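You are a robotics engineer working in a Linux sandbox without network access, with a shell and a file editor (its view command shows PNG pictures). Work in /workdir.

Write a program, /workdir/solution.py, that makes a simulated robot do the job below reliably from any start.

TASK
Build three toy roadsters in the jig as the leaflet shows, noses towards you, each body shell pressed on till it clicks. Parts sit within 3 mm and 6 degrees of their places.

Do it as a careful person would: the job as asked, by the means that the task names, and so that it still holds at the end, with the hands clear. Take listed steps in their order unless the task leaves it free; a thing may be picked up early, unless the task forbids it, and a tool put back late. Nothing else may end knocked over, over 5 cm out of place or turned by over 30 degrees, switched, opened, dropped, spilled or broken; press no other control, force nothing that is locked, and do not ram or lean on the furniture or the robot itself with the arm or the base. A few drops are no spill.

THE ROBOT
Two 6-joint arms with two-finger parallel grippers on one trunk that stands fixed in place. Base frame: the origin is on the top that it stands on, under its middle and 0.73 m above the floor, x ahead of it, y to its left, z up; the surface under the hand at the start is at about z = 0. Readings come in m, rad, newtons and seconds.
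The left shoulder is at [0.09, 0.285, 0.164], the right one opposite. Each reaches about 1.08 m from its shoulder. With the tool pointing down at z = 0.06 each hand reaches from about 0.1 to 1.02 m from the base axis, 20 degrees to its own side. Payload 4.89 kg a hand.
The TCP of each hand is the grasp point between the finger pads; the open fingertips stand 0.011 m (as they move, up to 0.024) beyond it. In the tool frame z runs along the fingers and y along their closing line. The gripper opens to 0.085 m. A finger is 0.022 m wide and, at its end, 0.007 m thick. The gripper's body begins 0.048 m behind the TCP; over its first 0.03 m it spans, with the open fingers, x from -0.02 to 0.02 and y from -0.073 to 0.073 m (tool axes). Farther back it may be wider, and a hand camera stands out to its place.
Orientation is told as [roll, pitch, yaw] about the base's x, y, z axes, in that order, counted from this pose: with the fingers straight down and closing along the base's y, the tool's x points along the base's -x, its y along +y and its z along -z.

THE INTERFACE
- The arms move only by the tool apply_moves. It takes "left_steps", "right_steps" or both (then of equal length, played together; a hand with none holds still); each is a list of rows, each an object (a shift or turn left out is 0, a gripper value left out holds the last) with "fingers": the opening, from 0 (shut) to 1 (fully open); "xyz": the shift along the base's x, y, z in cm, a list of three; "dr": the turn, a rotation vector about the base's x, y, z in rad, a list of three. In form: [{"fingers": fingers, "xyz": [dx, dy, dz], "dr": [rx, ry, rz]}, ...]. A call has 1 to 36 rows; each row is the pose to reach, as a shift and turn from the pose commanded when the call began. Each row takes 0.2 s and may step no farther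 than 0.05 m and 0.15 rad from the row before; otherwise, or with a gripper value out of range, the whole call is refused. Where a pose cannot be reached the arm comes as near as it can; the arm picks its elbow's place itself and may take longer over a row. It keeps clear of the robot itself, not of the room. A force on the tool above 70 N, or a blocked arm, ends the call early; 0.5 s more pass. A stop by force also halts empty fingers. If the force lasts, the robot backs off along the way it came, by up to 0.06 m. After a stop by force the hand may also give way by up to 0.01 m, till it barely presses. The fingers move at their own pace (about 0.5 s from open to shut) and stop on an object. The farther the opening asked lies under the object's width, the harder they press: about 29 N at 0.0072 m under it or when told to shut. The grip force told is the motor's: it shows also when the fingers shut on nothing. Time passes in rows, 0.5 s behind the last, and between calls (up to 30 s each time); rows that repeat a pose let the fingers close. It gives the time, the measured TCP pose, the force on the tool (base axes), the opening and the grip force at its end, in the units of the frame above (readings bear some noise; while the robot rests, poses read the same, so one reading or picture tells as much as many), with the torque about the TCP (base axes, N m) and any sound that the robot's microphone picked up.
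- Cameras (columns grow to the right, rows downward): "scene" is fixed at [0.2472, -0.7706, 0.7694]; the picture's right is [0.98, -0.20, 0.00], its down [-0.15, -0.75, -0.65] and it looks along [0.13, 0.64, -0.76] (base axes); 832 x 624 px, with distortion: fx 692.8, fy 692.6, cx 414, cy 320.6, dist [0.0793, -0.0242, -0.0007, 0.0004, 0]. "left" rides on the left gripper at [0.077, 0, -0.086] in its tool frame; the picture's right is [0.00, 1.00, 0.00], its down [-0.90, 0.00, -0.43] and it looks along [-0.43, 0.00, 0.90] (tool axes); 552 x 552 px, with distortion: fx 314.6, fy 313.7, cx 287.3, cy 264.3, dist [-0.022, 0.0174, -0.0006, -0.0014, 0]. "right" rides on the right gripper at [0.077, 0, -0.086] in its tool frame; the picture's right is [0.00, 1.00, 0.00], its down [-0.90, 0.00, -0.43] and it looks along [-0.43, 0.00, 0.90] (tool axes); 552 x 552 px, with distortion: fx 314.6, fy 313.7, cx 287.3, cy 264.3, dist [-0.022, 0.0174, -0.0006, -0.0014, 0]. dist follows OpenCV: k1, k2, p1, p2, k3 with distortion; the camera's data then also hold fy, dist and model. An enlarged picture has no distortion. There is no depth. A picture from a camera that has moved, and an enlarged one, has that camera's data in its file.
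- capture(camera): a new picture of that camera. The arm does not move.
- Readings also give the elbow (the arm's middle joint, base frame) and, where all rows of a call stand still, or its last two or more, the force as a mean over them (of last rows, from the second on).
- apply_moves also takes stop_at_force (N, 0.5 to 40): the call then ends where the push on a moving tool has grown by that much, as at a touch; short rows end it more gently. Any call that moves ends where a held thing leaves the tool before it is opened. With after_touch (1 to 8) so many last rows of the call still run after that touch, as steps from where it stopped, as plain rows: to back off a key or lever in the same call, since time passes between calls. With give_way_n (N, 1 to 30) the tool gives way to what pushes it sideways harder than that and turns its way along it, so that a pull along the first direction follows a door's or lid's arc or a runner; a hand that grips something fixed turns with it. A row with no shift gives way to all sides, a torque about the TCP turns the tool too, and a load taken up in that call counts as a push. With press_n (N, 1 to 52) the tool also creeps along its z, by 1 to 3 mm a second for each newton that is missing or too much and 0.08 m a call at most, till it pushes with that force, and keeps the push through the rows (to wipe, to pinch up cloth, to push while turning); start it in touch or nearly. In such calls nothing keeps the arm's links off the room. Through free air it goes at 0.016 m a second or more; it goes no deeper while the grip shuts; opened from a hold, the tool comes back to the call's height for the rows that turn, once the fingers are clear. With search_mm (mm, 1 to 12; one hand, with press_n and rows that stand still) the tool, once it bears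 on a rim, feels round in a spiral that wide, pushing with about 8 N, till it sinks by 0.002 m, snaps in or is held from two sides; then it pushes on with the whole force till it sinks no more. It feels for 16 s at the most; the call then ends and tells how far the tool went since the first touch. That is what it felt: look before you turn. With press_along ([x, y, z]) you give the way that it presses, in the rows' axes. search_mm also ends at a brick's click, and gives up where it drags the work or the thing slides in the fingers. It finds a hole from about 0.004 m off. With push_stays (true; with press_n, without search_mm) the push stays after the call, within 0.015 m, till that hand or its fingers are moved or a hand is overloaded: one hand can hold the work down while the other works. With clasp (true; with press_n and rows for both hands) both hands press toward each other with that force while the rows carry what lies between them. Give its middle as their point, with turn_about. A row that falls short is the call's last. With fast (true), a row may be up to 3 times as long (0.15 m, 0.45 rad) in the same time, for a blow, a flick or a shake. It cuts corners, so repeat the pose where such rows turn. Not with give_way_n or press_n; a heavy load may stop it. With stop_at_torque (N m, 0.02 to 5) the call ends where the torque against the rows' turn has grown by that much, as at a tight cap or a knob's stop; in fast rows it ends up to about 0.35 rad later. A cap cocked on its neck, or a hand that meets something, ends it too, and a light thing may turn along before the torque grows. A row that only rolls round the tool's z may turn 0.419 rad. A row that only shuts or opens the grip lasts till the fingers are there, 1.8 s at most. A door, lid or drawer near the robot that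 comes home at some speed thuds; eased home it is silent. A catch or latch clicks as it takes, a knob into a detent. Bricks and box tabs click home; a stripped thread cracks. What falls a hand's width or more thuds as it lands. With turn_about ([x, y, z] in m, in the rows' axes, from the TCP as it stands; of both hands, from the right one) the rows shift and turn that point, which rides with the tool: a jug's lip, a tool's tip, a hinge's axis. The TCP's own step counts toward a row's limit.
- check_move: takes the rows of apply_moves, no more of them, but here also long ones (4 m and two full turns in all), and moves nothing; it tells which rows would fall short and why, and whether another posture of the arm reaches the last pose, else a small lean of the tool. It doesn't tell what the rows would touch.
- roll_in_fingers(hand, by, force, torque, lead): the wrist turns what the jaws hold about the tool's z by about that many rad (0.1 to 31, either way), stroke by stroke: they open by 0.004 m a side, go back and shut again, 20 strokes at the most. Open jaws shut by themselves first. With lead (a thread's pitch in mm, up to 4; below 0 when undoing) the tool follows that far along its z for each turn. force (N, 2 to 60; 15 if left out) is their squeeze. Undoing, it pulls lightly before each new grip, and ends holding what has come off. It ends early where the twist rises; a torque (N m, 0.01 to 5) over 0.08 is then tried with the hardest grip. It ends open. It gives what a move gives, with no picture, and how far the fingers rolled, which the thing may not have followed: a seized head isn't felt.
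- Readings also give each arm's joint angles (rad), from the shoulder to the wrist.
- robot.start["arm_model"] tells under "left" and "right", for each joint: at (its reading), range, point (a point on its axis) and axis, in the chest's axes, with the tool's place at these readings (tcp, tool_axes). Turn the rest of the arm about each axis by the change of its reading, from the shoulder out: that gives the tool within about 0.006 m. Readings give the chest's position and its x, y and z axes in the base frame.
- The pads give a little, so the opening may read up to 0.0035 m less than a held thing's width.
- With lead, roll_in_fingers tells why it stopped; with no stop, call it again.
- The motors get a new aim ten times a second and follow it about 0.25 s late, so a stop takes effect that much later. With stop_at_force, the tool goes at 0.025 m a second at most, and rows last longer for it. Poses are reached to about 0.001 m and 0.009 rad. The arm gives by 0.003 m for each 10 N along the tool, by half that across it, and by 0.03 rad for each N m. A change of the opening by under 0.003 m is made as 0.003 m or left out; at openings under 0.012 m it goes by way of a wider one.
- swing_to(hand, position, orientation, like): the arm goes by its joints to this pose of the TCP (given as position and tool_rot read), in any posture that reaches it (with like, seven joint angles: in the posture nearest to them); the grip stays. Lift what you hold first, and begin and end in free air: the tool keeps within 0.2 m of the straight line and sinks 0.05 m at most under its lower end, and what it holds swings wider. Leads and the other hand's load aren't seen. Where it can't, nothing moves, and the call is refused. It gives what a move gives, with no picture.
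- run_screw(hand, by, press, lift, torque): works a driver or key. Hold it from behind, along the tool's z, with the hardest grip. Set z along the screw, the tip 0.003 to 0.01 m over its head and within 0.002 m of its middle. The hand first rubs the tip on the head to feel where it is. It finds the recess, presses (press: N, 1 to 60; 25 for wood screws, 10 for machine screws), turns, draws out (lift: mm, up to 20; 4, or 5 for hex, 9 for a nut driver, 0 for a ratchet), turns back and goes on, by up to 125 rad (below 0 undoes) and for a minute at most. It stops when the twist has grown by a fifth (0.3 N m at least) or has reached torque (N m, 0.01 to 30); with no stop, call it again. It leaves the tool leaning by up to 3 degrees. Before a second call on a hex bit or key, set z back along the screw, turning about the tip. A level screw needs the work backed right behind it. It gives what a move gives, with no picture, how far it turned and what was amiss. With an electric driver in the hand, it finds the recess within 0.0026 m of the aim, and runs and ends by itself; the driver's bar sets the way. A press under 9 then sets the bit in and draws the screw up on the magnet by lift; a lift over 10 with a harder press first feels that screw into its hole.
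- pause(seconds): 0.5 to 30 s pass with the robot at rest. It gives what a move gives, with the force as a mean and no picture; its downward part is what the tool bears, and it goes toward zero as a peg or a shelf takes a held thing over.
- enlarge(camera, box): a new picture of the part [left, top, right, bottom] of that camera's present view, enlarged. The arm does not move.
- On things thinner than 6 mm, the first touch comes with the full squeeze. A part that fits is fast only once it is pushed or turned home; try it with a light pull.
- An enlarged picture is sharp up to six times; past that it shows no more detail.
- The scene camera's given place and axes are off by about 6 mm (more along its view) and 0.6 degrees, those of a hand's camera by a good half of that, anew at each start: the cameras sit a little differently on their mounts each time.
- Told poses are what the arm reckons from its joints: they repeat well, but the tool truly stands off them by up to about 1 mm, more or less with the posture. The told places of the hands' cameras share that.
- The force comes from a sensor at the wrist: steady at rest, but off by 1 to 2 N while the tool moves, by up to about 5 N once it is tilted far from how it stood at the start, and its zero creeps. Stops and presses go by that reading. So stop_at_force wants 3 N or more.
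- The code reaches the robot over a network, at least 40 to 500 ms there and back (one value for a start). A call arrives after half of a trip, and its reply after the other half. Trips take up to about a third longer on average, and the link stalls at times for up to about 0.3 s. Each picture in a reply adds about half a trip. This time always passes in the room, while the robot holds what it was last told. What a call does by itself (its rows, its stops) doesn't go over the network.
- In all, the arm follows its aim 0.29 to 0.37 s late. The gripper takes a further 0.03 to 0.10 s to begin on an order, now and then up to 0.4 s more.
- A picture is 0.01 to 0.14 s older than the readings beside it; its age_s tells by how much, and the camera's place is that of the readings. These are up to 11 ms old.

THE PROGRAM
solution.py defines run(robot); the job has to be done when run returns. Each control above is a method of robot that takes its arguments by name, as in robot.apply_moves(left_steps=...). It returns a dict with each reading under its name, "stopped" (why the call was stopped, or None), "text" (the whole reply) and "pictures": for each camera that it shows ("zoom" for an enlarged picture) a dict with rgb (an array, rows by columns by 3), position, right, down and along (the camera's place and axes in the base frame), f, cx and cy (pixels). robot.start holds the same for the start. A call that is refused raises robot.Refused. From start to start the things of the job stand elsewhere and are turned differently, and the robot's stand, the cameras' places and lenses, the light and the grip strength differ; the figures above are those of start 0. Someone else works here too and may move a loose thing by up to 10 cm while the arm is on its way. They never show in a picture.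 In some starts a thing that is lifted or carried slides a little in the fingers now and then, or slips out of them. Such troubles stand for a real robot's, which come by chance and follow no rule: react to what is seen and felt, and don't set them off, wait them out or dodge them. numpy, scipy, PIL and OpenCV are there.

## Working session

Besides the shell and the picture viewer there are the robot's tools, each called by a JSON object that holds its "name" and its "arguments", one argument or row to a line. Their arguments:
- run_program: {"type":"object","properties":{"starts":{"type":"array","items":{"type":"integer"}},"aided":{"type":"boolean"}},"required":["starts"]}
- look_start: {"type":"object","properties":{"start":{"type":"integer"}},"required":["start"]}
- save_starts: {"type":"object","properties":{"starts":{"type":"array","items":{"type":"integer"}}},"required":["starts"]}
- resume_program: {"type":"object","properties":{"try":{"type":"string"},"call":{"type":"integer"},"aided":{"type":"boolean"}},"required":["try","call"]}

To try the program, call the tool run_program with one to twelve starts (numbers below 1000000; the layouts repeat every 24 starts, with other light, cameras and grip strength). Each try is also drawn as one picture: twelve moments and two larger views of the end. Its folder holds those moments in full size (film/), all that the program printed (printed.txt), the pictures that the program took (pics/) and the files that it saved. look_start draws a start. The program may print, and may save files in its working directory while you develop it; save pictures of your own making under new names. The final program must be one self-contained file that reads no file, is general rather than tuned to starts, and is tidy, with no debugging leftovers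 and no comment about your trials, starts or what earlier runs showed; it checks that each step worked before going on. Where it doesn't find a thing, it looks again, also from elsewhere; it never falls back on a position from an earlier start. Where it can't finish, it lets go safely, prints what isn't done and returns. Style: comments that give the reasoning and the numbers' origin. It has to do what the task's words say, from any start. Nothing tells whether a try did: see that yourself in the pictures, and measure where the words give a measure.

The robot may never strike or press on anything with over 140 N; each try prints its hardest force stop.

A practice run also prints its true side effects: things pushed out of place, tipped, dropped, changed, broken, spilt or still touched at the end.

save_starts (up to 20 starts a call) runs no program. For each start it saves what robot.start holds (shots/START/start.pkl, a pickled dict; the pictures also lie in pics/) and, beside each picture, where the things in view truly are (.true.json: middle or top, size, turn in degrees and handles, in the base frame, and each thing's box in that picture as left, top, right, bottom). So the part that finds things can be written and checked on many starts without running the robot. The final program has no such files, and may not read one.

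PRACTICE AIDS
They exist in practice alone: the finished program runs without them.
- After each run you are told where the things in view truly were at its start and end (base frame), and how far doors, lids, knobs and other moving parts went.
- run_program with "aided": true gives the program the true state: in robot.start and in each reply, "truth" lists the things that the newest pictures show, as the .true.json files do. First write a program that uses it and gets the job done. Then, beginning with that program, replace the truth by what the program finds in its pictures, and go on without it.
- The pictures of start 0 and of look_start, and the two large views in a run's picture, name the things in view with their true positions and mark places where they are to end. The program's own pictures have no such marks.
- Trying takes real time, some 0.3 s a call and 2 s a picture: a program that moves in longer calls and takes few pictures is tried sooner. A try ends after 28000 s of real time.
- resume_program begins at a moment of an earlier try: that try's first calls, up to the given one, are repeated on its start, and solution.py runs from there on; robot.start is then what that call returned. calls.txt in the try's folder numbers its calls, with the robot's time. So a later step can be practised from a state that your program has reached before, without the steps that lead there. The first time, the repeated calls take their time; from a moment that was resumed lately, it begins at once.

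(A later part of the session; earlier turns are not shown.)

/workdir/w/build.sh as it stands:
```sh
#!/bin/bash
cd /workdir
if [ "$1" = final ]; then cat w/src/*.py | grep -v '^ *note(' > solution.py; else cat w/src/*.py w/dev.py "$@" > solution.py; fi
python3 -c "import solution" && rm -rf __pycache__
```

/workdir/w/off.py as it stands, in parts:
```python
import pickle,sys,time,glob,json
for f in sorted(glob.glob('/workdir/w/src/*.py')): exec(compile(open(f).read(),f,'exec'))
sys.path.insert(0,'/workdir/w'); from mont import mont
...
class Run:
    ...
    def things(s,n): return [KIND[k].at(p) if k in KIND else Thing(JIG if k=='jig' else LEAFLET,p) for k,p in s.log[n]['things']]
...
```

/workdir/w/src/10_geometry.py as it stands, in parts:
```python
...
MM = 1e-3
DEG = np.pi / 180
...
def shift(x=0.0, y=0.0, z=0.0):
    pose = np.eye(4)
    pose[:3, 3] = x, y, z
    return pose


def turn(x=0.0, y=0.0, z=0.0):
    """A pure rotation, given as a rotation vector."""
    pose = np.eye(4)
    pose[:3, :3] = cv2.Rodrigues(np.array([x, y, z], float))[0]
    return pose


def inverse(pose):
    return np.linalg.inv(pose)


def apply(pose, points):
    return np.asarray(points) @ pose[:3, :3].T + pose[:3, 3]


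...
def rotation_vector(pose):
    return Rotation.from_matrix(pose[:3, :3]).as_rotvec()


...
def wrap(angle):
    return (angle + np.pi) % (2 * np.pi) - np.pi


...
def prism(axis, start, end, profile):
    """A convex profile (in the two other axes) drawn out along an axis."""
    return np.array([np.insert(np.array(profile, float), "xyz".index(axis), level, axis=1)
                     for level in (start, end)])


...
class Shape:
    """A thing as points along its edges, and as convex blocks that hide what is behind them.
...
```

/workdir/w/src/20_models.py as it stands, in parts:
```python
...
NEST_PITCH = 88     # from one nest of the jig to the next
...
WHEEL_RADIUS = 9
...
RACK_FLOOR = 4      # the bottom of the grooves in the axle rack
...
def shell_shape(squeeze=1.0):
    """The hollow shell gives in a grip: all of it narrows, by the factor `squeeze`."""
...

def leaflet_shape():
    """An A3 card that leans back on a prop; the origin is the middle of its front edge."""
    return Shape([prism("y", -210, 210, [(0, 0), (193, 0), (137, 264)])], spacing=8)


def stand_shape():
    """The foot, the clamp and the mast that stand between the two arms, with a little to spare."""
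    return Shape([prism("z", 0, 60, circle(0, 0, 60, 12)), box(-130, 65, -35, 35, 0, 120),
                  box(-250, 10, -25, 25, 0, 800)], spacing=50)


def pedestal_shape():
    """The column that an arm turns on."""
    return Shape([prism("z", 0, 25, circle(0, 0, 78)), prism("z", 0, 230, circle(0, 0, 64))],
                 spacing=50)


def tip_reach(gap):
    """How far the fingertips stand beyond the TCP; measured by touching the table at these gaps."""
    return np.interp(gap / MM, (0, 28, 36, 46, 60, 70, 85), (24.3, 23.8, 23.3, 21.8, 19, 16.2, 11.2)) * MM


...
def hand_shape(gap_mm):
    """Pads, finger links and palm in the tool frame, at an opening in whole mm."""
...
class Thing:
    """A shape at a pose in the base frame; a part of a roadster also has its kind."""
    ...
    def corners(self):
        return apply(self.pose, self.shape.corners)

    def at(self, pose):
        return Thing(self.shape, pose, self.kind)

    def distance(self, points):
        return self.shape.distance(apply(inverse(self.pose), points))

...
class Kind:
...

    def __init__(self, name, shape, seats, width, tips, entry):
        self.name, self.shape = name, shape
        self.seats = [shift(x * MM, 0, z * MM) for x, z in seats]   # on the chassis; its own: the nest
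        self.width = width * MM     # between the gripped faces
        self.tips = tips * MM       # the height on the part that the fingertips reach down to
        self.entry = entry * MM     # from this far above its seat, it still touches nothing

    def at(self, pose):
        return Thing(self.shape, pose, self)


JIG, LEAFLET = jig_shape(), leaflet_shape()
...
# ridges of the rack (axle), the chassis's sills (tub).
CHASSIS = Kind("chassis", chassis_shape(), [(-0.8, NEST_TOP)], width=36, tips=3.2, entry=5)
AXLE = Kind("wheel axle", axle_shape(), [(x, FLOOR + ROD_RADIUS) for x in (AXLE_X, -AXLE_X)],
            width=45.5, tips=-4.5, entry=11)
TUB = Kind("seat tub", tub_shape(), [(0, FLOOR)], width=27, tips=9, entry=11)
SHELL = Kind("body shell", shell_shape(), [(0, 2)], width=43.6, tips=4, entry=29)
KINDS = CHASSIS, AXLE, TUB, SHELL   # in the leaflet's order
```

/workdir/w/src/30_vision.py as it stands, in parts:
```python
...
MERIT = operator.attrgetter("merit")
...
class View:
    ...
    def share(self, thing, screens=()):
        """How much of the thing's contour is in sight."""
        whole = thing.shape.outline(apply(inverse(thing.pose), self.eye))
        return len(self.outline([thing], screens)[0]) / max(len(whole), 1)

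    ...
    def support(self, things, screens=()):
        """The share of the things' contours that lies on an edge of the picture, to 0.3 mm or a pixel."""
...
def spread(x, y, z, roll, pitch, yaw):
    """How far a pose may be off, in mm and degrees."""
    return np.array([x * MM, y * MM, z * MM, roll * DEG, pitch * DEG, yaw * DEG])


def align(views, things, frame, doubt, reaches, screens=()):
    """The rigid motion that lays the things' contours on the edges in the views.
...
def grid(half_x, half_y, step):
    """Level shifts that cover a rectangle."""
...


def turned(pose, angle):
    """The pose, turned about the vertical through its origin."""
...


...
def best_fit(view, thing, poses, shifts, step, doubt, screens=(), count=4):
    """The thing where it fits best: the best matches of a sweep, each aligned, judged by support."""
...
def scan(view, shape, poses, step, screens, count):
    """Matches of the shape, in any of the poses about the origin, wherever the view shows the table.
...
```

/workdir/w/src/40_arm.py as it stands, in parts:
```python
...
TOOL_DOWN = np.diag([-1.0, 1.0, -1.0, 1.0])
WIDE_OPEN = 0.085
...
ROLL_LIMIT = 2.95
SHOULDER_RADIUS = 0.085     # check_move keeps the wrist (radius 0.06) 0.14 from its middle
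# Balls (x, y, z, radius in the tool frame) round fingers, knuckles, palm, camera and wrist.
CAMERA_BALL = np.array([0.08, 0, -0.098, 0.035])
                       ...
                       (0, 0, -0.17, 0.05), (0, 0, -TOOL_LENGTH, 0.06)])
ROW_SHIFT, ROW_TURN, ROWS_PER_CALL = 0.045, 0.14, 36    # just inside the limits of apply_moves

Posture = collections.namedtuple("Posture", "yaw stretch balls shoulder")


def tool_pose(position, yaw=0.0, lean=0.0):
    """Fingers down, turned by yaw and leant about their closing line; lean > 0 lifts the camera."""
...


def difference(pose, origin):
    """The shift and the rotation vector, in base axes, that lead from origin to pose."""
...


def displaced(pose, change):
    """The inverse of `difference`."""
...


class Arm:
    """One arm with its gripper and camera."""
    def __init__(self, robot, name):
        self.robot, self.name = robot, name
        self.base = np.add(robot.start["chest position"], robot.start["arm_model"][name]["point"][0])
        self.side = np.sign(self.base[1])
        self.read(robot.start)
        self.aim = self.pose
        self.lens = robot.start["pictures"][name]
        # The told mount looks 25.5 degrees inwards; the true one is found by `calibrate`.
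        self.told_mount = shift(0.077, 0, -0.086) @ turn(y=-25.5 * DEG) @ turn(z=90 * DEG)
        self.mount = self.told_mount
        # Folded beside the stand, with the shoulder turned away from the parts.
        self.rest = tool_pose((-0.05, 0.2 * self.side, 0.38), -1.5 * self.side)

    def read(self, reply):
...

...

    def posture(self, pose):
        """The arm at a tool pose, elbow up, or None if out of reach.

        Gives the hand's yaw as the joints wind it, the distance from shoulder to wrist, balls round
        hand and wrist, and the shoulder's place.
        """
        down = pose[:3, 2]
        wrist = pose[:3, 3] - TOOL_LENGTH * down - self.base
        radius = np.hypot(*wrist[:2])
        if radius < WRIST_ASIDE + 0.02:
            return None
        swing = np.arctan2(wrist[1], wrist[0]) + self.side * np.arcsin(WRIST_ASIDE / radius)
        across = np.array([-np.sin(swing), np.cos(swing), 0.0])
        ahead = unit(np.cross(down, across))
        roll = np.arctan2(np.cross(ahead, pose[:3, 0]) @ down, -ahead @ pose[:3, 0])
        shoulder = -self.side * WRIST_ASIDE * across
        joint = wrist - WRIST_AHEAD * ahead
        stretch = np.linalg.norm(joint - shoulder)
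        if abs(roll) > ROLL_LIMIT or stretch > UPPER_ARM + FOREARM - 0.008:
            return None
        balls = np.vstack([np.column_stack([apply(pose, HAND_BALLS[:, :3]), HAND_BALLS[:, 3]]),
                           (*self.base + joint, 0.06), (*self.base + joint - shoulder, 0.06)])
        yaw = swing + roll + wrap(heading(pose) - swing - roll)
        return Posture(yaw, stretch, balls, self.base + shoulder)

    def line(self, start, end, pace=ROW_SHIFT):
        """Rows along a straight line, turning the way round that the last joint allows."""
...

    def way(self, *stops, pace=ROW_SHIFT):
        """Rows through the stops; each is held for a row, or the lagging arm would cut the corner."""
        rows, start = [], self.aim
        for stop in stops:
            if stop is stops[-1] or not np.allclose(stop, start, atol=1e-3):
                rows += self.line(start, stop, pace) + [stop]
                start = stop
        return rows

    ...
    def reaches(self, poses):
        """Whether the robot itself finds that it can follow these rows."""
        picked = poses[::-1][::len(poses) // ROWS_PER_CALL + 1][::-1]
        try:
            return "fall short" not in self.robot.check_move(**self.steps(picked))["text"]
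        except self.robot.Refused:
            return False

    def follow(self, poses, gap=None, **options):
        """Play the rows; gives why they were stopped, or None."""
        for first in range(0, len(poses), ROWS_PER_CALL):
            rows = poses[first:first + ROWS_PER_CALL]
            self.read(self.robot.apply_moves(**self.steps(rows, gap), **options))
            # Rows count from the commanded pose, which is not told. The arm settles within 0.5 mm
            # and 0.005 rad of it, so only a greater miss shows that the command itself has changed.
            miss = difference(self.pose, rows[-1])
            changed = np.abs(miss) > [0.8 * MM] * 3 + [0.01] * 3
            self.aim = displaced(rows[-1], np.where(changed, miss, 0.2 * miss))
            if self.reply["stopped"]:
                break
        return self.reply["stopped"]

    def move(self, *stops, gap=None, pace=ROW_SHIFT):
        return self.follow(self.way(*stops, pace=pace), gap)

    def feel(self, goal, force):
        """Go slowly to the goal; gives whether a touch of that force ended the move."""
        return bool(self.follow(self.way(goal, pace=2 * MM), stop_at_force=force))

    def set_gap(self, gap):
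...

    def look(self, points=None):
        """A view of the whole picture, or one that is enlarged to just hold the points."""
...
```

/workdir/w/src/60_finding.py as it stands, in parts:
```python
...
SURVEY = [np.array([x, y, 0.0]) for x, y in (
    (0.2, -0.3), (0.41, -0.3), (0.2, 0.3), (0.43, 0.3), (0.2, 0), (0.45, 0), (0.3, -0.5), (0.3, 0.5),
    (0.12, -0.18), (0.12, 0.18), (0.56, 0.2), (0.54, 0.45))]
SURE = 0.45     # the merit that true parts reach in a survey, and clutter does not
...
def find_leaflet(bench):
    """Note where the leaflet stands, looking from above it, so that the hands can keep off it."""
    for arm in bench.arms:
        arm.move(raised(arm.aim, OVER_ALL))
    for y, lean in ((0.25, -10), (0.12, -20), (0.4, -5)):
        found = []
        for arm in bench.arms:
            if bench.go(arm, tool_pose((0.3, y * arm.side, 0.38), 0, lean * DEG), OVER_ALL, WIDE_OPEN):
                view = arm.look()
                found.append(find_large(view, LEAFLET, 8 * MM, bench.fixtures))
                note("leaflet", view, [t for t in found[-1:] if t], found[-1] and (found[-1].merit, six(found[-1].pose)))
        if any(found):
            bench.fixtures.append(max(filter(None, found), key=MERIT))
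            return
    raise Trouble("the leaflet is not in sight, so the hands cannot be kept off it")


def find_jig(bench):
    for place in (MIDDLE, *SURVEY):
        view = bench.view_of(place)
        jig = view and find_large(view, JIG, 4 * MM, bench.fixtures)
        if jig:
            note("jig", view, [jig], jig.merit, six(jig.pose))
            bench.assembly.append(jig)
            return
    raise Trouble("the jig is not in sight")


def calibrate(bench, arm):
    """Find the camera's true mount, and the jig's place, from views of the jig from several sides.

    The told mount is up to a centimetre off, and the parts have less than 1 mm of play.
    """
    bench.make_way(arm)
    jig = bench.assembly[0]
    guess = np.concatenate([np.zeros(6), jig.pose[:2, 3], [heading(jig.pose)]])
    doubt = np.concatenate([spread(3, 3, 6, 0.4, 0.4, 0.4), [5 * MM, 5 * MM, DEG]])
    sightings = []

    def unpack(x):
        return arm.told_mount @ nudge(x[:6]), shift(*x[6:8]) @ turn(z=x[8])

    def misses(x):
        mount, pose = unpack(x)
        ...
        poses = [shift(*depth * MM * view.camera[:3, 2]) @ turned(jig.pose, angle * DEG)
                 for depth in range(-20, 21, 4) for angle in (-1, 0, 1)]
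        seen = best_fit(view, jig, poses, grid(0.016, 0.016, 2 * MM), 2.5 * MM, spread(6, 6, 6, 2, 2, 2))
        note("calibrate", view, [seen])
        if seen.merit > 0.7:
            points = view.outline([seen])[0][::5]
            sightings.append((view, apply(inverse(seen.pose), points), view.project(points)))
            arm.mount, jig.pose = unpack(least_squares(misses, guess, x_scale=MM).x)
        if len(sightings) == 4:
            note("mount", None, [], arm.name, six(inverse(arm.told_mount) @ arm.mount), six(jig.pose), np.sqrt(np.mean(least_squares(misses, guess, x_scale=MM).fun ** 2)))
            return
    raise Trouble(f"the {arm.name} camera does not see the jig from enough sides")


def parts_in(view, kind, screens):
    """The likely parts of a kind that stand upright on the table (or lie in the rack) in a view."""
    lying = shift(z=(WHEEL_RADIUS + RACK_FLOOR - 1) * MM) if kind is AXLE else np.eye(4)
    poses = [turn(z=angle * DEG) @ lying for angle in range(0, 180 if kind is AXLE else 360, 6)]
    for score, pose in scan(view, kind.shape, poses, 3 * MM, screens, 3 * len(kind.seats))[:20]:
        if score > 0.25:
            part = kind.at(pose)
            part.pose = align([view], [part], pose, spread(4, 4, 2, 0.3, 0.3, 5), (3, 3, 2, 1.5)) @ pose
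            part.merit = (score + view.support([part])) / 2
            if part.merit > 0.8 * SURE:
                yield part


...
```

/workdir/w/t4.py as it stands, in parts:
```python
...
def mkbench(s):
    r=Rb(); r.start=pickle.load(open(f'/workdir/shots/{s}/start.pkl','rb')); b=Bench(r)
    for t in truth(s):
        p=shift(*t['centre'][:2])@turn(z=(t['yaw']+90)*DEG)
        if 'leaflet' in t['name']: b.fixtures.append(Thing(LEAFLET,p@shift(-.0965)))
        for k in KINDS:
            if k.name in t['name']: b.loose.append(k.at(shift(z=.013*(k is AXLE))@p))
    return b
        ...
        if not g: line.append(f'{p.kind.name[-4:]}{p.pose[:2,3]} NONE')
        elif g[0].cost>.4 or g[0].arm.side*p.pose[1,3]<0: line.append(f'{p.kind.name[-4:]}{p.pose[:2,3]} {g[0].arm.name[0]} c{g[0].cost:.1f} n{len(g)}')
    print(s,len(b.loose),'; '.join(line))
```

```bash
cd /workdir; python3 - <<'E'
import re
def sub(f,a,b,n=1):
    p='/workdir/w/src/'+f; s=open(p).read(); assert a in s,(f,a); open(p,'w').write(s.replace(a,b,n))
# models
sub('20_models.py','''def leaflet_shape():
    """An A3 card that leans back on a prop; the origin is the middle of its front edge."""
    return Shape([prism("y", -210, 210, [(0, 0), (193, 0), (137, 264)])], spacing=8)
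''','''def leaflet_shape(margin=0.0):
    """An A3 card that leans back on a prop; the origin is the middle of its front edge."""
    return Shape([prism("y", -210, 210, [(0, 0), (193, 0), (137, 264)])], spacing=8,
                 skin=0.15 - margin)
''')
# arm
sub('40_arm.py','''Posture = collections.namedtuple("Posture", "yaw stretch balls shoulder")
''','''Posture = collections.namedtuple("Posture", "yaw balls shoulder")


class Trouble(Exception):
    """A step did not work; the message says which."""
''')
sub('40_arm.py','''        self.aim = self.pose
''','''        self.aim = self.pose
        self.load = None    # the part in the fingers, with its pose in the tool frame
''')
sub('40_arm.py','''        Gives the hand's yaw as the joints wind it, the distance from shoulder to wrist, balls round
        hand and wrist, and the shoulder's place.
''','''        Gives the hand's yaw as the joints wind it, balls round hand and wrist, and the shoulder.
''')
sub('40_arm.py','Posture(yaw, stretch, balls,','Posture(yaw, balls,')
sub('40_arm.py','''            if self.reply["stopped"]:
                break
        return self.reply["stopped"]

    def move(self, *stops, gap=None, pace=ROW_SHIFT):
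        return self.follow(self.way(*stops, pace=pace), gap)

    def feel(self, goal, force):
        """Go slowly to the goal; gives whether a touch of that force ended the move."""
        return bool(self.follow(self.way(goal, pace=2 * MM), stop_at_force=force))
''','''            note("stop", None, [], self.name, self.reply["stopped"], self.gap / MM, six(self.pose @ TOOL_DOWN)) if self.reply["stopped"] and "as much as was asked" not in self.reply["stopped"] else 0
            note("heard", None, [], self.reply["heard"]) if self.reply.get("heard") else 0
            if self.load and not self.holds(self.load.kind):
                lost, self.load = self.load, None
                raise Trouble(f"the {lost.kind.name} slipped out of the fingers")
            if self.reply["stopped"]:
                break
        return self.reply["stopped"]

    def move(self, *stops, gap=None):
        if self.follow(self.way(*stops), gap):
            raise Trouble(f"the {self.name} arm was {self.reply['stopped']}")

    def feel(self, goal, force, pace=2 * MM):
        """Go slowly to the goal; gives whether a touch of that force ended the move."""
        return bool(self.follow(self.way(goal, pace=pace), stop_at_force=force))

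    def holds(self, kind):
        """The pads give by up to 3.5 mm; empty fingers go on to the opening asked for."""
        return -5 * MM < self.gap - kind.width < 3 * MM
''')
sub('40_arm.py','''    def way(self, *stops, pace=ROW_SHIFT):
        """Rows through the stops; each is held for a row, or the lagging arm would cut the corner."""
''','''    def way(self, *stops, pace=None):
        """Rows through the stops; each is held for a row, or the lagging arm would cut the corner."""
        pace = pace or (CARRY_SHIFT if self.load else ROW_SHIFT)
''')
sub('40_arm.py','''# just inside the limits of apply_moves
''','''# just inside the limits of apply_moves
CARRY_SHIFT = 0.025     # a part is carried at 0.125 m/s
''')
sub('40_arm.py','''    def posture(self, pose):''','''    def carried(self, pose):
        """The load in the base frame, with the tool at that pose."""
        return self.load.at(pose @ self.load.pose)

    def posture(self, pose):''')
E
cat > w/src/50_bench.py <<'E'


# ---------------------------------------------------------------- getting about

OVER_PARTS = 0.056  # 12 mm over the windscreen of a finished roadster, the tallest thing but one
OVER_ALL = 0.33     # a TCP height at which the fingertips clear the leaflet, the tallest thing
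MIDDLE = np.array([0.29, 0.0, 0.0])     # of the stretch of table that both arms reach well


def raised(pose, height):
    """The pose, lifted to that height if it is lower."""
    return shift(z=max(height - pose[2, 3], 0.0)) @ pose


class Slot:
    """The place of one part: a seat on the part in another slot, which for a chassis is the jig."""

    def __init__(self, kind=None, base=None, seat=None, nest=None):
        self.kind, self.base, self.seat, self.nest = kind, base, seat, nest
        self.part = None

    def __str__(self):
        return f"{self.kind.name} of roadster {self.nest + 1}"

    @property
    def pose(self):
        return self.base.part.pose @ self.seat


class Bench:
    """What is known to stand on the table, and the arms' ways over it. One arm works at a time."""

    def __init__(self, robot):
        self.arms = [Arm(robot, name) for name in ("right", "left")]
        self.at_work = self.arms[0]
        self.fixtures = [Thing(stand_shape(), np.eye(4))]
        self.fixtures += [Thing(pedestal_shape(), shift(*arm.base[:2])) for arm in self.arms]
        self.loose = []
        self.vacated = []   # the parts as they lay before they were taken
        self.root = Slot()
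        self.slots = [Slot(CHASSIS, self.root, shift(y=(nest - 1) * NEST_PITCH * MM) @ seat, nest)
                      for nest in range(3) for seat in CHASSIS.seats]
        self.slots += [Slot(kind, base, seat, base.nest)
                       for kind in KINDS[1:] for base in self.slots for seat in kind.seats]

    @property
    def jig(self):
        return self.root.part

    @property
    def assembly(self):
        """The jig, then the parts that are in it."""
        return [slot.part for slot in (self.root, *self.slots) if slot.part]

    def roadster(self, nest):
        return [slot.part for slot in self.slots if slot.part and slot.nest == nest]

    def around(self, part):
        """The other things that are near enough to hide some of the part from a hand above it."""
        return [thing for thing in self.loose + self.assembly + self.fixtures if thing is not part
                and np.linalg.norm(thing.middle - part.middle) < thing.shape.radius + 0.08]

    def nearest_first(self, point):
        return sorted(self.arms, key=lambda arm: np.linalg.norm(arm.base - point))

    def room(self, arm, pose):
        """How far each piece of hand, wrist and load is from the tall things and the own shoulder."""
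        posture = arm.posture(pose)
        if posture is None:
            return np.array([-1.0])
        balls = posture.balls
        if arm.load:
            balls = np.vstack([balls, np.insert(arm.carried(pose).corners, 3, 0.012, axis=1)])
        centres, radii = balls[:, :3], balls[:, 3]
        distances = [thing.distance(centres) for thing in self.fixtures]
        distances.append(np.linalg.norm(centres - posture.shoulder, axis=1) - SHOULDER_RADIUS)
        return np.min(distances, axis=0) - radii

    def routes(self, arm, start, goal, height):
        """Lists of stops that lead up, across and down to the goal in free air; short ones first."""
        hanging = [pose[2, 3] - arm.carried(pose).corners[:, 2].min() for pose in (start, goal)
                   if arm.load]
        height = max(height, OVER_PARTS + max(hanging + [tip_reach(0)]))
        # What is too near to something at the outset must at least come no nearer.
        least = np.minimum(self.room(arm, start), 0.0) - MM
        for level in (height, height + 0.1, OVER_ALL):
            up, over = raised(start, level), raised(goal, level)
            direct = arm.line(up, over)
            hub = np.array([MIDDLE[0], 0.1 * arm.side, max(up[2, 3], over[2, 3])])
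            before, halfway, after = (shift(*hub - pose[:3, 3]) @ pose
                                      for pose in (up, direct[len(direct) // 2], over))
            for via in ([], [halfway], [before, after], [tool_pose(hub)]):
                stops = [up, *via, over, goal]
                rows = [row for a, b in zip([start] + stops, stops) for row in arm.line(a, b)]
                if all((self.room(arm, row) >= least).all() for row in rows):
                    yield stops

    def make_way(self, arm):
        """Fold the other arm away."""
        for other in self.arms:
            if other is not arm:
                self.park(other)
        self.at_work = arm

    def park(self, arm):
        if not arm.resting and not self.go(arm, arm.rest):
            raise Trouble(f"the {arm.name} arm finds no way to its rest")

    def go(self, arm, goal, height=0.0, gap=None, onward=()):
        """Take the hand to the goal, crossing at that height or more; gives whether there is a way.

        It does not set out unless it could go on from there to the `onward` poses.
        """
        if self.room(arm, goal).min() < 0:
            return False
        for stops in itertools.islice(self.routes(arm, arm.aim, goal, height), 5):
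            if arm.reaches(arm.way(*stops, *onward)):
                arm.move(*stops, gap=gap)
                return True
        return False

    def face(self, arm, point, distance, yaws=(0, 45, -45, 90, -90), leans=(15, 30, 0, -15)):
        """Aim the arm's camera at the point; gives whether one of these turns and leans allows it."""
        for yaw, lean in itertools.product(yaws, leans):
            pose = tool_pose((0, 0, 0), -arm.side * yaw * DEG, lean * DEG)
            # The middle of what the fingers leave free lies 12 degrees above the optical axis.
            target = apply(pose @ arm.mount @ turn(x=12 * DEG), (0, 0, distance))
            pose = shift(*point - target) @ pose
            if self.room(arm, pose).min() > 0.01 and self.go(arm, pose, gap=WIDE_OPEN):
                return True
        return False

    def view_of(self, place, distance=0.32):
        """A whole picture of a place, or None. From 0.32 m it shows 0.5 by 0.3 m at 1 px per mm."""
        for arm in self.nearest_first(place):
            self.make_way(arm)
            if self.face(arm, place, distance):
                return arm.look()
        return None
E
python3 - <<'E'
def sub(f,a,b,n=1):
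    p='/workdir/w/src/'+f; s=open(p).read(); assert a in s,(f,a); open(p,'w').write(s.replace(a,b,n))
sub('60_finding.py','bench.fixtures.append(max(filter(None, found), key=MERIT))','pose = max(filter(None, found), key=MERIT).pose\n            bench.fixtures.append(Thing(leaflet_shape(margin=8), pose))')
sub('60_finding.py','bench.assembly.append(jig)','bench.root.part = jig')
sub('60_finding.py','    jig = bench.assembly[0]\n','    jig = bench.jig\n')
sub('60_finding.py','''        if len(sightings) == 4:
''','''        if len(sightings) == 4:
            bench.jig_seen_by[arm] = jig.pose
''')
sub('50_bench.py','''        self.root = Slot()
''','''        self.jig_seen_by = {}   # each arm's reckoning has errors of its own
        self.root = Slot()
''')
p='/workdir/w/src/60_finding.py'; s=open(p).read(); s=s[:s.index('def parts_in')]
s+='''def refit_lying(view, part, reach, screens):
    """A lying part as it fits best within reach of where it is believed to be, either way round."""
    round_ = part.kind is AXLE
    poses = [turned(part.pose, (angle + flip) * DEG)
             for angle in np.linspace(-7.5, 7.5, 7) for flip in (0, 180)[round_:]]
    doubt = spread(3, 3, 3, 2, 0.01, 4) if round_ else spread(3, 3, 1, 0.5, 0.5, 4)
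    return best_fit(view, part, poses, grid(reach, reach, 1.2 * MM), 1.2 * MM, doubt, screens, 5)


def parts_in(view, kind, screens):
    """The likely parts of a kind that stand upright on the table (or lie in the rack) in a view."""
    lying = shift(z=(WHEEL_RADIUS + RACK_FLOOR) * MM) if kind is AXLE else np.eye(4)
    poses = [turn(z=angle * DEG) @ lying for angle in range(0, 180 if kind is AXLE else 360, 6)]
    tried = []
    for score, pose in scan(view, kind.shape, poses, 3 * MM, screens, 3 * len(kind.seats))[:24]:
        if score > 0.22 and all(np.linalg.norm(pose[:3, 3] - place) > 7 * MM for place in tried):
            tried.append(pose[:3, 3])
            part = refit_lying(view, kind.at(pose), 0.01, screens)
            # An axle's few edges also fit a piece of any larger part fairly well.
            part.merit -= 0.1 * (kind is AXLE)
            if part.merit > SURE and view.share(part, screens) > 0.4:
                yield part


def overlap(one, other):
    return any((a.distance(apply(b.pose, b.shape.points[::3])) < 0.5 * MM).mean() > 0.05
               for a, b in ((one, other), (other, one))
               if np.linalg.norm(a.middle - b.middle) < a.shape.radius + b.shape.radius)


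def survey(bench, place):
    """Look at a place, and keep the best matches of each kind, as many as are not yet in the jig."""
    view = bench.view_of(place)
    if view is None:
        return
    wanted = collections.Counter(slot.kind for slot in bench.slots if not slot.part)
    screens = bench.fixtures + bench.assembly
    for part in bench.loose:
        # What this view should show counts for little unless it is found again.
        if view.share(part, screens) > 0.8:
            part.merit /= 2
    found = [part for kind in wanted for part in parts_in(view, kind, screens)]
    kept = []
    for part in sorted(bench.loose + found, key=MERIT, reverse=True):
        if wanted[part.kind] and not any(overlap(part, other) for other in kept + bench.assembly):
            wanted[part.kind] -= 1
            kept.append(part)
    bench.loose = kept
    note("survey", view, kept, " ".join(f"{p.kind.name[-4:]}{p.merit:.2f}" for p in kept))
'''
open(p,'w').write(s)
E
cat > w/src/70_handling.py <<'E'


# ---------------------------------------------------------------- picking up

HOVER = 0.07    # this far above its grip, a part is in the middle of the hand's picture
SEEN = 0.55     # the least support, from close by, of a part that is where it is believed to be
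SQUEEZE = 8 * MM    # the fingers press their hardest from 7.2 mm under a thing's width

Grip = collections.namedtuple("Grip", "cost arm part hold gap")


def finger_room(pose, gap, things):
    """How far fingers and camera are from the table and the things."""
    points = apply(pose, hand_shape(round(gap / MM)).points)
    camera = apply(pose, CAMERA_BALL[None, :3])
    near = [thing for thing in things if np.linalg.norm(thing.middle - pose[:3, 3]) < 0.25]
    return min([points[:, 2].min()] + [thing.distance(points).min() for thing in near]
               + [thing.distance(camera)[0] - CAMERA_BALL[3] for thing in near])


def grips(bench, part, seat):
    """The ways to hold a part that leave room both where it lies and in its seat."""
    kind = part.kind
    neighbours = [thing for thing in bench.loose + bench.assembly if thing is not part]
    for arm, flip, lean in itertools.product(bench.arms, (0, np.pi), (0, 10, 20, 30, 42, -12, -25)):
        # A leaning pad's lower corner, 11 mm from its middle, takes the place of its tip.
        hold = (shift(z=kind.tips + 11 * MM * abs(np.sin(lean * DEG))) @ turn(z=flip)
                @ turn(y=lean * DEG) @ TOOL_DOWN @ shift(z=-tip_reach(kind.width)))
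        room = min(bench.room(arm, shift(z=height) @ pose @ hold).min()
                   for pose in (part.pose, seat) for height in (0, HOVER))
        if room < 0:
            continue
        for spare in (12, 8, 5):
            gap = kind.width + spare * MM
            if finger_room(part.pose @ hold, gap, neighbours) > MM:
                # Upright fingers hold best; next come room to spare, a short reach, and keeping on.
                cost = (abs(lean) / 10 + (lean < 0) + 100 * max(0.02 - room, 0) + (12 - spare) / 4
                        + 2 * np.linalg.norm(part.middle - arm.base) + 0.5 * arm.resting
                        + 0.1 * flip - 2 * part.merit)
                yield Grip(cost, arm, part, hold, gap)
                break


def reach_for(bench, slot):
    """Bring a hand over the part that is easiest to take for the slot; gives the grip, or None."""
    options = [grip for part in bench.loose if part.kind is slot.kind
               for grip in grips(bench, part, slot.pose)]
    for grip in sorted(options, key=lambda grip: grip.cost):
        bench.make_way(grip.arm)
        pose = grip.part.pose @ grip.hold
        note("grip", None, [], grip.arm.name, grip.cost, six(grip.hold @ TOOL_DOWN)[3:], grip.gap / MM, six(grip.part.pose))
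        if bench.go(grip.arm, shift(z=HOVER) @ pose, gap=grip.gap, onward=[pose]):
            return grip
    return None


def surroundings(part, margin):
    return np.concatenate([part.corners + offset for offset in grid(margin, margin, margin)])


def close_in(bench, slot):
    """Get a hand over a part for the slot, and see from close by just how that lies."""
    places = iter(SURVEY)
    for _ in range(4):
        while (grip := reach_for(bench, slot)) is None:
            place = next(places, None)
            if place is None:
                raise Trouble(f"no {slot.kind.name} is to be found within reach")
            survey(bench, place)
        part = grip.part
        view = grip.arm.look(surroundings(part, 0.012))
        seen = refit_lying(view, part, 0.012, bench.around(part))
        if part.kind is AXLE and seen.pose[:3, 1] @ part.pose[:3, 1] < 0:
            seen.pose = seen.pose @ turn(z=np.pi)
        note("locate", view, [seen], part.kind.name, six(seen.pose), six(inverse(part.pose) @ seen.pose))
        if seen.merit < SEEN:
            bench.loose.remove(part)
            raise Trouble(f"the {part.kind.name} is not where it was seen")
        change = np.linalg.norm(seen.corners - part.corners, axis=1).max()
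        part.pose, part.merit = seen.pose, 1.0
        # After a greater change the grip, chosen for the old pose, may no longer have room.
        if change < 8 * MM:
            return grip
    raise Trouble(f"the {slot.kind.name} looks different each time")


def pick(bench, slot):
    """Take a part for the slot; gives the arm that holds it."""
    _, arm, part, hold, gap = close_in(bench, slot)
    kind, pose = part.kind, part.pose @ hold
    arm.move(shift(z=0.03) @ pose)
    if arm.feel(pose, 6, pace=3 * MM):
        raise Trouble(f"the fingers met something beside the {kind.name}")
    arm.set_gap(kind.width - SQUEEZE)
    note("closed", None, [], arm.gap / MM, six(inverse(pose) @ arm.pose), arm.reply[arm.name + "_ft_force"], arm.reply[arm.name + "_gripper_force"])
    # The closing fingers centre the part and square it; only x, z and pitch stay as they were.
    offset = hold @ inverse(arm.pose) @ part.pose
    offset = shift(offset[0, 3], 0, offset[2, 3]) @ turn(y=rotation_vector(offset)[1])
    shape = shell_shape(round(arm.gap / kind.width, 2)) if kind is SHELL else kind.shape
    arm.load = Thing(shape, inverse(hold) @ offset, kind)
    if not (arm.holds(kind) and refit_load(arm, arm.look(part.corners))):
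        release(arm)
        raise Trouble(f"the fingers did not get hold of the {kind.name} as planned")
    bench.loose.remove(part)
    bench.vacated.append(part)
    return arm


def release(arm):
    """Open by 4 mm a side: enough to let go, too little to touch a neighbour."""
    width, arm.load = arm.load.kind.width, None
    arm.set_gap(max(width, arm.gap) + 8 * MM)


def refit_load(arm, view):
    """See how the load sits in the fingers, where it may slide or tip; gives whether it is seen."""
    part = arm.carried(view.hand.pose)
    round_ = part.kind is AXLE
    poses = [part.pose @ turn(y=pitch * DEG) for pitch in ((0,) if round_ else range(-30, 31, 2))]
    shifts = grid(0.012, 0.008, 0.8 * MM)[:, [0, 2, 1]] @ part.pose[:3, :3].T
    pitch = 0.01 if round_ else 1
    stayed = best_fit(view, part, [part.pose], np.zeros((1, 3)), 0.8 * MM,
                      spread(0.4, 0.5, 0.3, 0.7, pitch, 0.7))
    slid = best_fit(view, part, poses, shifts, 0.8 * MM, spread(3, 0.5, 3, 0.7, 4 * pitch, 0.7), count=8)
    seen = slid if slid.merit > stayed.merit + 0.04 else stayed
    note("held", view, [seen], "SLID" if seen is slid else "stayed", stayed.merit, six(inverse(part.pose) @ stayed.pose), slid.merit, six(inverse(part.pose) @ slid.pose), arm.gap / MM)
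    if seen.merit > SEEN:
        arm.load.pose = inverse(view.hand.pose) @ seen.pose
    return seen.merit > SEEN


def lay_down(bench, arm):
    """Lay the load where a part of its kind was taken from, or failing that where it is."""
    kind = arm.load.kind
    for spot in reversed(bench.vacated):
        pose = spot.pose @ inverse(arm.load.pose)
        if (spot.kind is kind and not any(overlap(spot, thing) for thing in bench.loose + bench.assembly)
                and bench.go(arm, shift(z=0.02) @ pose, onward=[pose])):
            break
    else:
        pose = shift(z=-arm.carried(arm.aim).corners[:, 2].min()) @ arm.aim
    arm.feel(pose, 4)
    part = kind.at(arm.carried(arm.pose).pose)
    note("laid", None, [], six(part.pose))
    release(arm)
    bench.loose.append(part)


# ---------------------------------------------------------------- putting in

def refit_assembly(bench, arm, view, nest, screens=()):
    """Move the jig and all in it to where this view sees them, then one roadster within its nest.

    The jig is screwed down, but the arm's errors vary with its posture; a chassis has 1 mm of play.
    """
    def refit(things, doubt, screens):
        motion = align([view], things, things[0].pose, doubt, (2, 1.5, 1, 0.7, 0.6), screens)
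        for thing in things:
            thing.pose = motion @ thing.pose

    back = bench.jig_seen_by[arm] @ inverse(bench.jig.pose)
    for thing in bench.assembly:
        thing.pose = back @ thing.pose
    refit(bench.assembly, spread(0.6, 0.6, 0.4, 0.05, 0.05, 0.2), screens)
    if bench.roadster(nest):
        refit(bench.roadster(nest), spread(0.7, 0.4, 0.01, 0.01, 0.01, 0.5), [bench.jig, *screens])


def line_up(bench, arm, slot):
    """Bring the load just over its seat, seeing both in one picture."""
    name = slot.kind.name
    for _ in range(4):
        goal = slot.pose @ inverse(arm.load.pose)
        if finger_room(goal, arm.gap, bench.assembly) < 0:
            raise Trouble(f"the {name} has slid so that the fingers would be in its way")
        over = shift(z=slot.kind.entry + 8 * MM) @ goal
        if np.allclose(raised(arm.aim, over[2, 3]), over, atol=0.01):
            arm.move(raised(arm.aim, over[2, 3]), over)
        elif not bench.go(arm, over, onward=[goal]):
            raise Trouble(f"there is no way to the jig with the {name}")
        view = arm.look(np.concatenate([arm.carried(arm.pose).corners,
                                        apply(slot.pose, grid(0.04, 0.04, 0.04))]))
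        if not refit_load(arm, view):
            raise Trouble(f"the {name} is not in the fingers as it was taken")
        part = arm.carried(view.hand.pose)
        refit_assembly(bench, arm, view, slot.nest, [part])
        note("over", view, [part, slot.base.part, *[t for t in bench.assembly if t is not slot.base.part]], six(inverse(slot.pose) @ part.pose), 'jig', six(inverse(bench.jig_seen_by[arm]) @ bench.jig.pose))
        change = difference(slot.pose @ inverse(arm.load.pose), goal)
        if (np.abs(change) < spread(3, 3, 3, 3, 3, 3)).all():
            return
    raise Trouble(f"the {name} keeps sliding in the fingers")


def insert(bench, arm, slot):
    """Lower the load into its seat. If it bears too high up, lift it and aim a little aside."""
    for x, y in ((0, 0), (0, 0), (0.8, 0), (-0.8, 0), (0, 0.7), (0, -0.7)):
        line_up(bench, arm, slot)
        goal = slot.pose @ shift(x * MM, y * MM) @ inverse(arm.load.pose)
        arm.move(shift(z=slot.kind.entry) @ goal)
        # An axle's thin rod must not be pressed on the floor: it is let go 1 mm short, in its slot.
        depth = MM if slot.kind is AXLE else -1.5 * MM
        arm.feel(shift(z=depth) @ goal, 6, pace=1.5 * MM)
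        miss = inverse(slot.pose) @ arm.carried(arm.pose).pose
        note("touch", None, [], six(miss), arm.reply[arm.name + "_ft_force"], bool(arm.reply["stopped"]), arm.gap / MM)
        if miss[2, 3] < slot.kind.bears:
            return
    raise Trouble(f"the {slot} does not go in")


def press_home(arm):
    """Press down, harder each time, till it clicks; push fits take 6 to 24 N."""
    for force in (16, 26, 40):
        arm.follow([arm.aim] * 10, press_n=force, press_along=[0, 0, -1])
        note("press", None, [], force, six(arm.pose @ TOOL_DOWN), arm.reply[arm.name + "_ft_force"], arm.reply.get("heard"), arm.gap / MM)
        if "snap" in str(arm.reply.get("heard")):
            return True
    return False


def check_seated(bench, arm, slot):
    """Look whether a part sits in the slot, and note it there if so."""
    part = slot.kind.at(slot.pose)
    view = arm.look(np.concatenate([part.corners, apply(slot.pose, grid(0.06, 0.06, 0.06))]))
    refit_assembly(bench, arm, view, slot.nest, [part])
    shifts = np.concatenate([grid(0.004, 0.003, MM) + (0, 0, z * MM) for z in range(-3, 10)])
    doubt = spread(2, 1, 1, 2, 0.01 if slot.kind is AXLE else 2, 2)
    part = best_fit(view, part, [slot.pose], shifts, MM, doubt, bench.around(part))
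    miss = difference(part.pose, slot.pose)
    note("seated", view, [part, *bench.assembly], str(slot), six(inverse(slot.pose) @ part.pose), 'jig', six(inverse(bench.jig_seen_by[arm]) @ bench.jig.pose))
    slot.part = part.at(displaced(slot.pose, miss * (1, 1, 0, 0, 0, 1)))


def fill(bench, slot):
    arm = pick(bench, slot)
    insert(bench, arm, slot)
    if slot.kind is SHELL:
        press_home(arm)
    release(arm)
    arm.move(shift(z=0.05) @ arm.aim)
    check_seated(bench, arm, slot)


def run(robot):
    bench = Bench(robot)
    find_leaflet(bench)
    find_jig(bench)
    for arm in bench.arms:
        calibrate(bench, arm)
        for place in SURVEY[:4]:
            if place[1] * arm.side > 0:
                survey(bench, place)
    for slot in bench.slots:
        for attempt in range(5):
            try:
                fill(bench, slot)
                break
            except Trouble as trouble:
                print("TROUBLE", slot, trouble)
                arm = bench.at_work
                if "within reach" in str(trouble):
                    return
                if arm.load:
                    try:
                        lay_down(bench, arm)
                    except Trouble as trouble:
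                        print("TROUBLE", trouble)
                survey(bench, arm.pose[:3, 3] * (1, 1, 0))
        else:
            return
    for arm in bench.arms:
        bench.park(arm)
E
python3 - <<'E'
def sub(f,a,b,n=1):
    p='/workdir/w/src/'+f; s=open(p).read(); assert a in s,(f,a); open(p,'w').write(s.replace(a,b,n))
sub('20_models.py','width, tips, entry):','width, tips, entry, bears):')
sub('20_models.py','''it still touches nothing
''','''it still touches nothing
        self.bears = bears * MM     # if it bears higher above its seat than this, it is on a rim
''')
sub('20_models.py','tips=3.2, entry=5)','tips=3.2, entry=5, bears=0.9)')
sub('20_models.py','tips=-4.5, entry=11)','tips=-4.5, entry=11, bears=3.5)')
sub('20_models.py','tips=9, entry=11)','tips=9, entry=11, bears=2)')
sub('20_models.py','tips=4, entry=29)','tips=4, entry=29, bears=3.5)')
E
cat > w/dev.py <<'E'


import pickle, time
np.set_printoptions(suppress=True, precision=2, linewidth=200)
_LOG = []
_T0 = time.time()
_STATE = dict(truth=None, clock=0, calls=0)
def six(p):
    return np.concatenate([p[:3, 3] / MM, rotation_vector(p) / DEG])
def _fmt(r):
    if isinstance(r, np.ndarray): return '[' + ' '.join('%.1f' % v for v in r.ravel()) + ']'
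    return '%.2f' % r if isinstance(r, float) else str(r)
def note(tag, view, things, *rest):
    n = len(_LOG)
    sup = [round(float(view.support([t], [o for o in things if o is not t])), 2) for t in things[:2]] if view is not None and tag != 'survey' else ''
    tr = ''
    if view is not None and view.truth and things and things[0].kind and tag != 'survey':
        c = [t for t in view.truth if things[0].kind.name in t['name']]
        if c:
            t = min(c, key=lambda t: np.linalg.norm(t['centre'] - things[0].middle))
            tr = f"TRUE {[round(v * 1000) for v in t['centre']]} y{wrap((t['yaw'] + 90) * DEG) / DEG:.0f} t{t.get('tilt')}"
    print(f"[{n} c{_STATE['calls']} {_STATE['clock']:.0f}s] {tag}", sup, *map(_fmt, rest), tr)
    entry = dict(tag=tag, things=[(t.kind.name if t.kind else 'jig' if t.shape is JIG else 'leaflet', t.pose.copy()) for t in things])
    if view is not None:
        entry.update(f=view.f, centre=view.centre, tool=view.hand.pose, camera=view.camera, gap=view.gap, pic=view.pic, truth=view.truth)
    _LOG.append(entry)
_look = Arm.look
_PICS = [0]
def _look2(self, *a, **k):
    v = _look(self, *a, **k)
    v.gap, v.pic, v.truth = self.gap, _PICS[0], _STATE['truth']
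    _PICS[0] += 1
    return v
Arm.look = _look2
class _Robot:
    def __init__(s, r): s.r = r; s.start = r.start; s.Refused = r.Refused
    def __getattr__(s, name):
        def call(**k):
            _STATE['calls'] += 1
            reply = getattr(s.r, name)(**k)
            _STATE['clock'] = reply.get('clock') or _STATE['clock']
            if name == 'enlarge': _STATE['truth'] = reply.get('truth')
            if name == 'check_move' and 'fall short' in reply['text']: print('  check:', reply['text'][:160].replace('\n', ' '))
            return reply
        return call
_run = run
def run(robot):
    try:
        _run(_Robot(robot))
    finally:
        pickle.dump(_LOG, open('log.pkl', 'wb'))
        print('\n' * 30 + f"END {_STATE['clock']:.0f}s sim, {time.time() - _T0:.0f}s real")
E
w/build.sh; sed -i "s/b.fixtures.append(Thing(LEAFLET,/b.fixtures.append(Thing(leaflet_shape(8),/; s/g\[0\].cost>.4 or g\[0\].arm.side\*p.pose\[1,3\]<0/g[0].cost>3/" w/t4.py; python3 w/t4.py
```

```text
0 15  tub[ 0.2  -0.44] l c3.2 n4
1 15 
2 15 
3 15 
4 14 
5 15 
6 14 
7 14 
8 14 
9 15 
10 15 
11 15 
12 13 
13 13 
14 15  tub[ 0.22 -0.49] r c3.5 n3
15 13 hell[ 0.19 -0.38] l c3.1 n7
16 15 ssis[0.15 0.32] r c3.0 n7; hell[ 0.19 -0.39] l c4.2 n6
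17 14 
18 15 
19 13 
20 15  tub[ 0.12 -0.3 ] l c4.7 n7
21 15 
22 15 
23 15 
```

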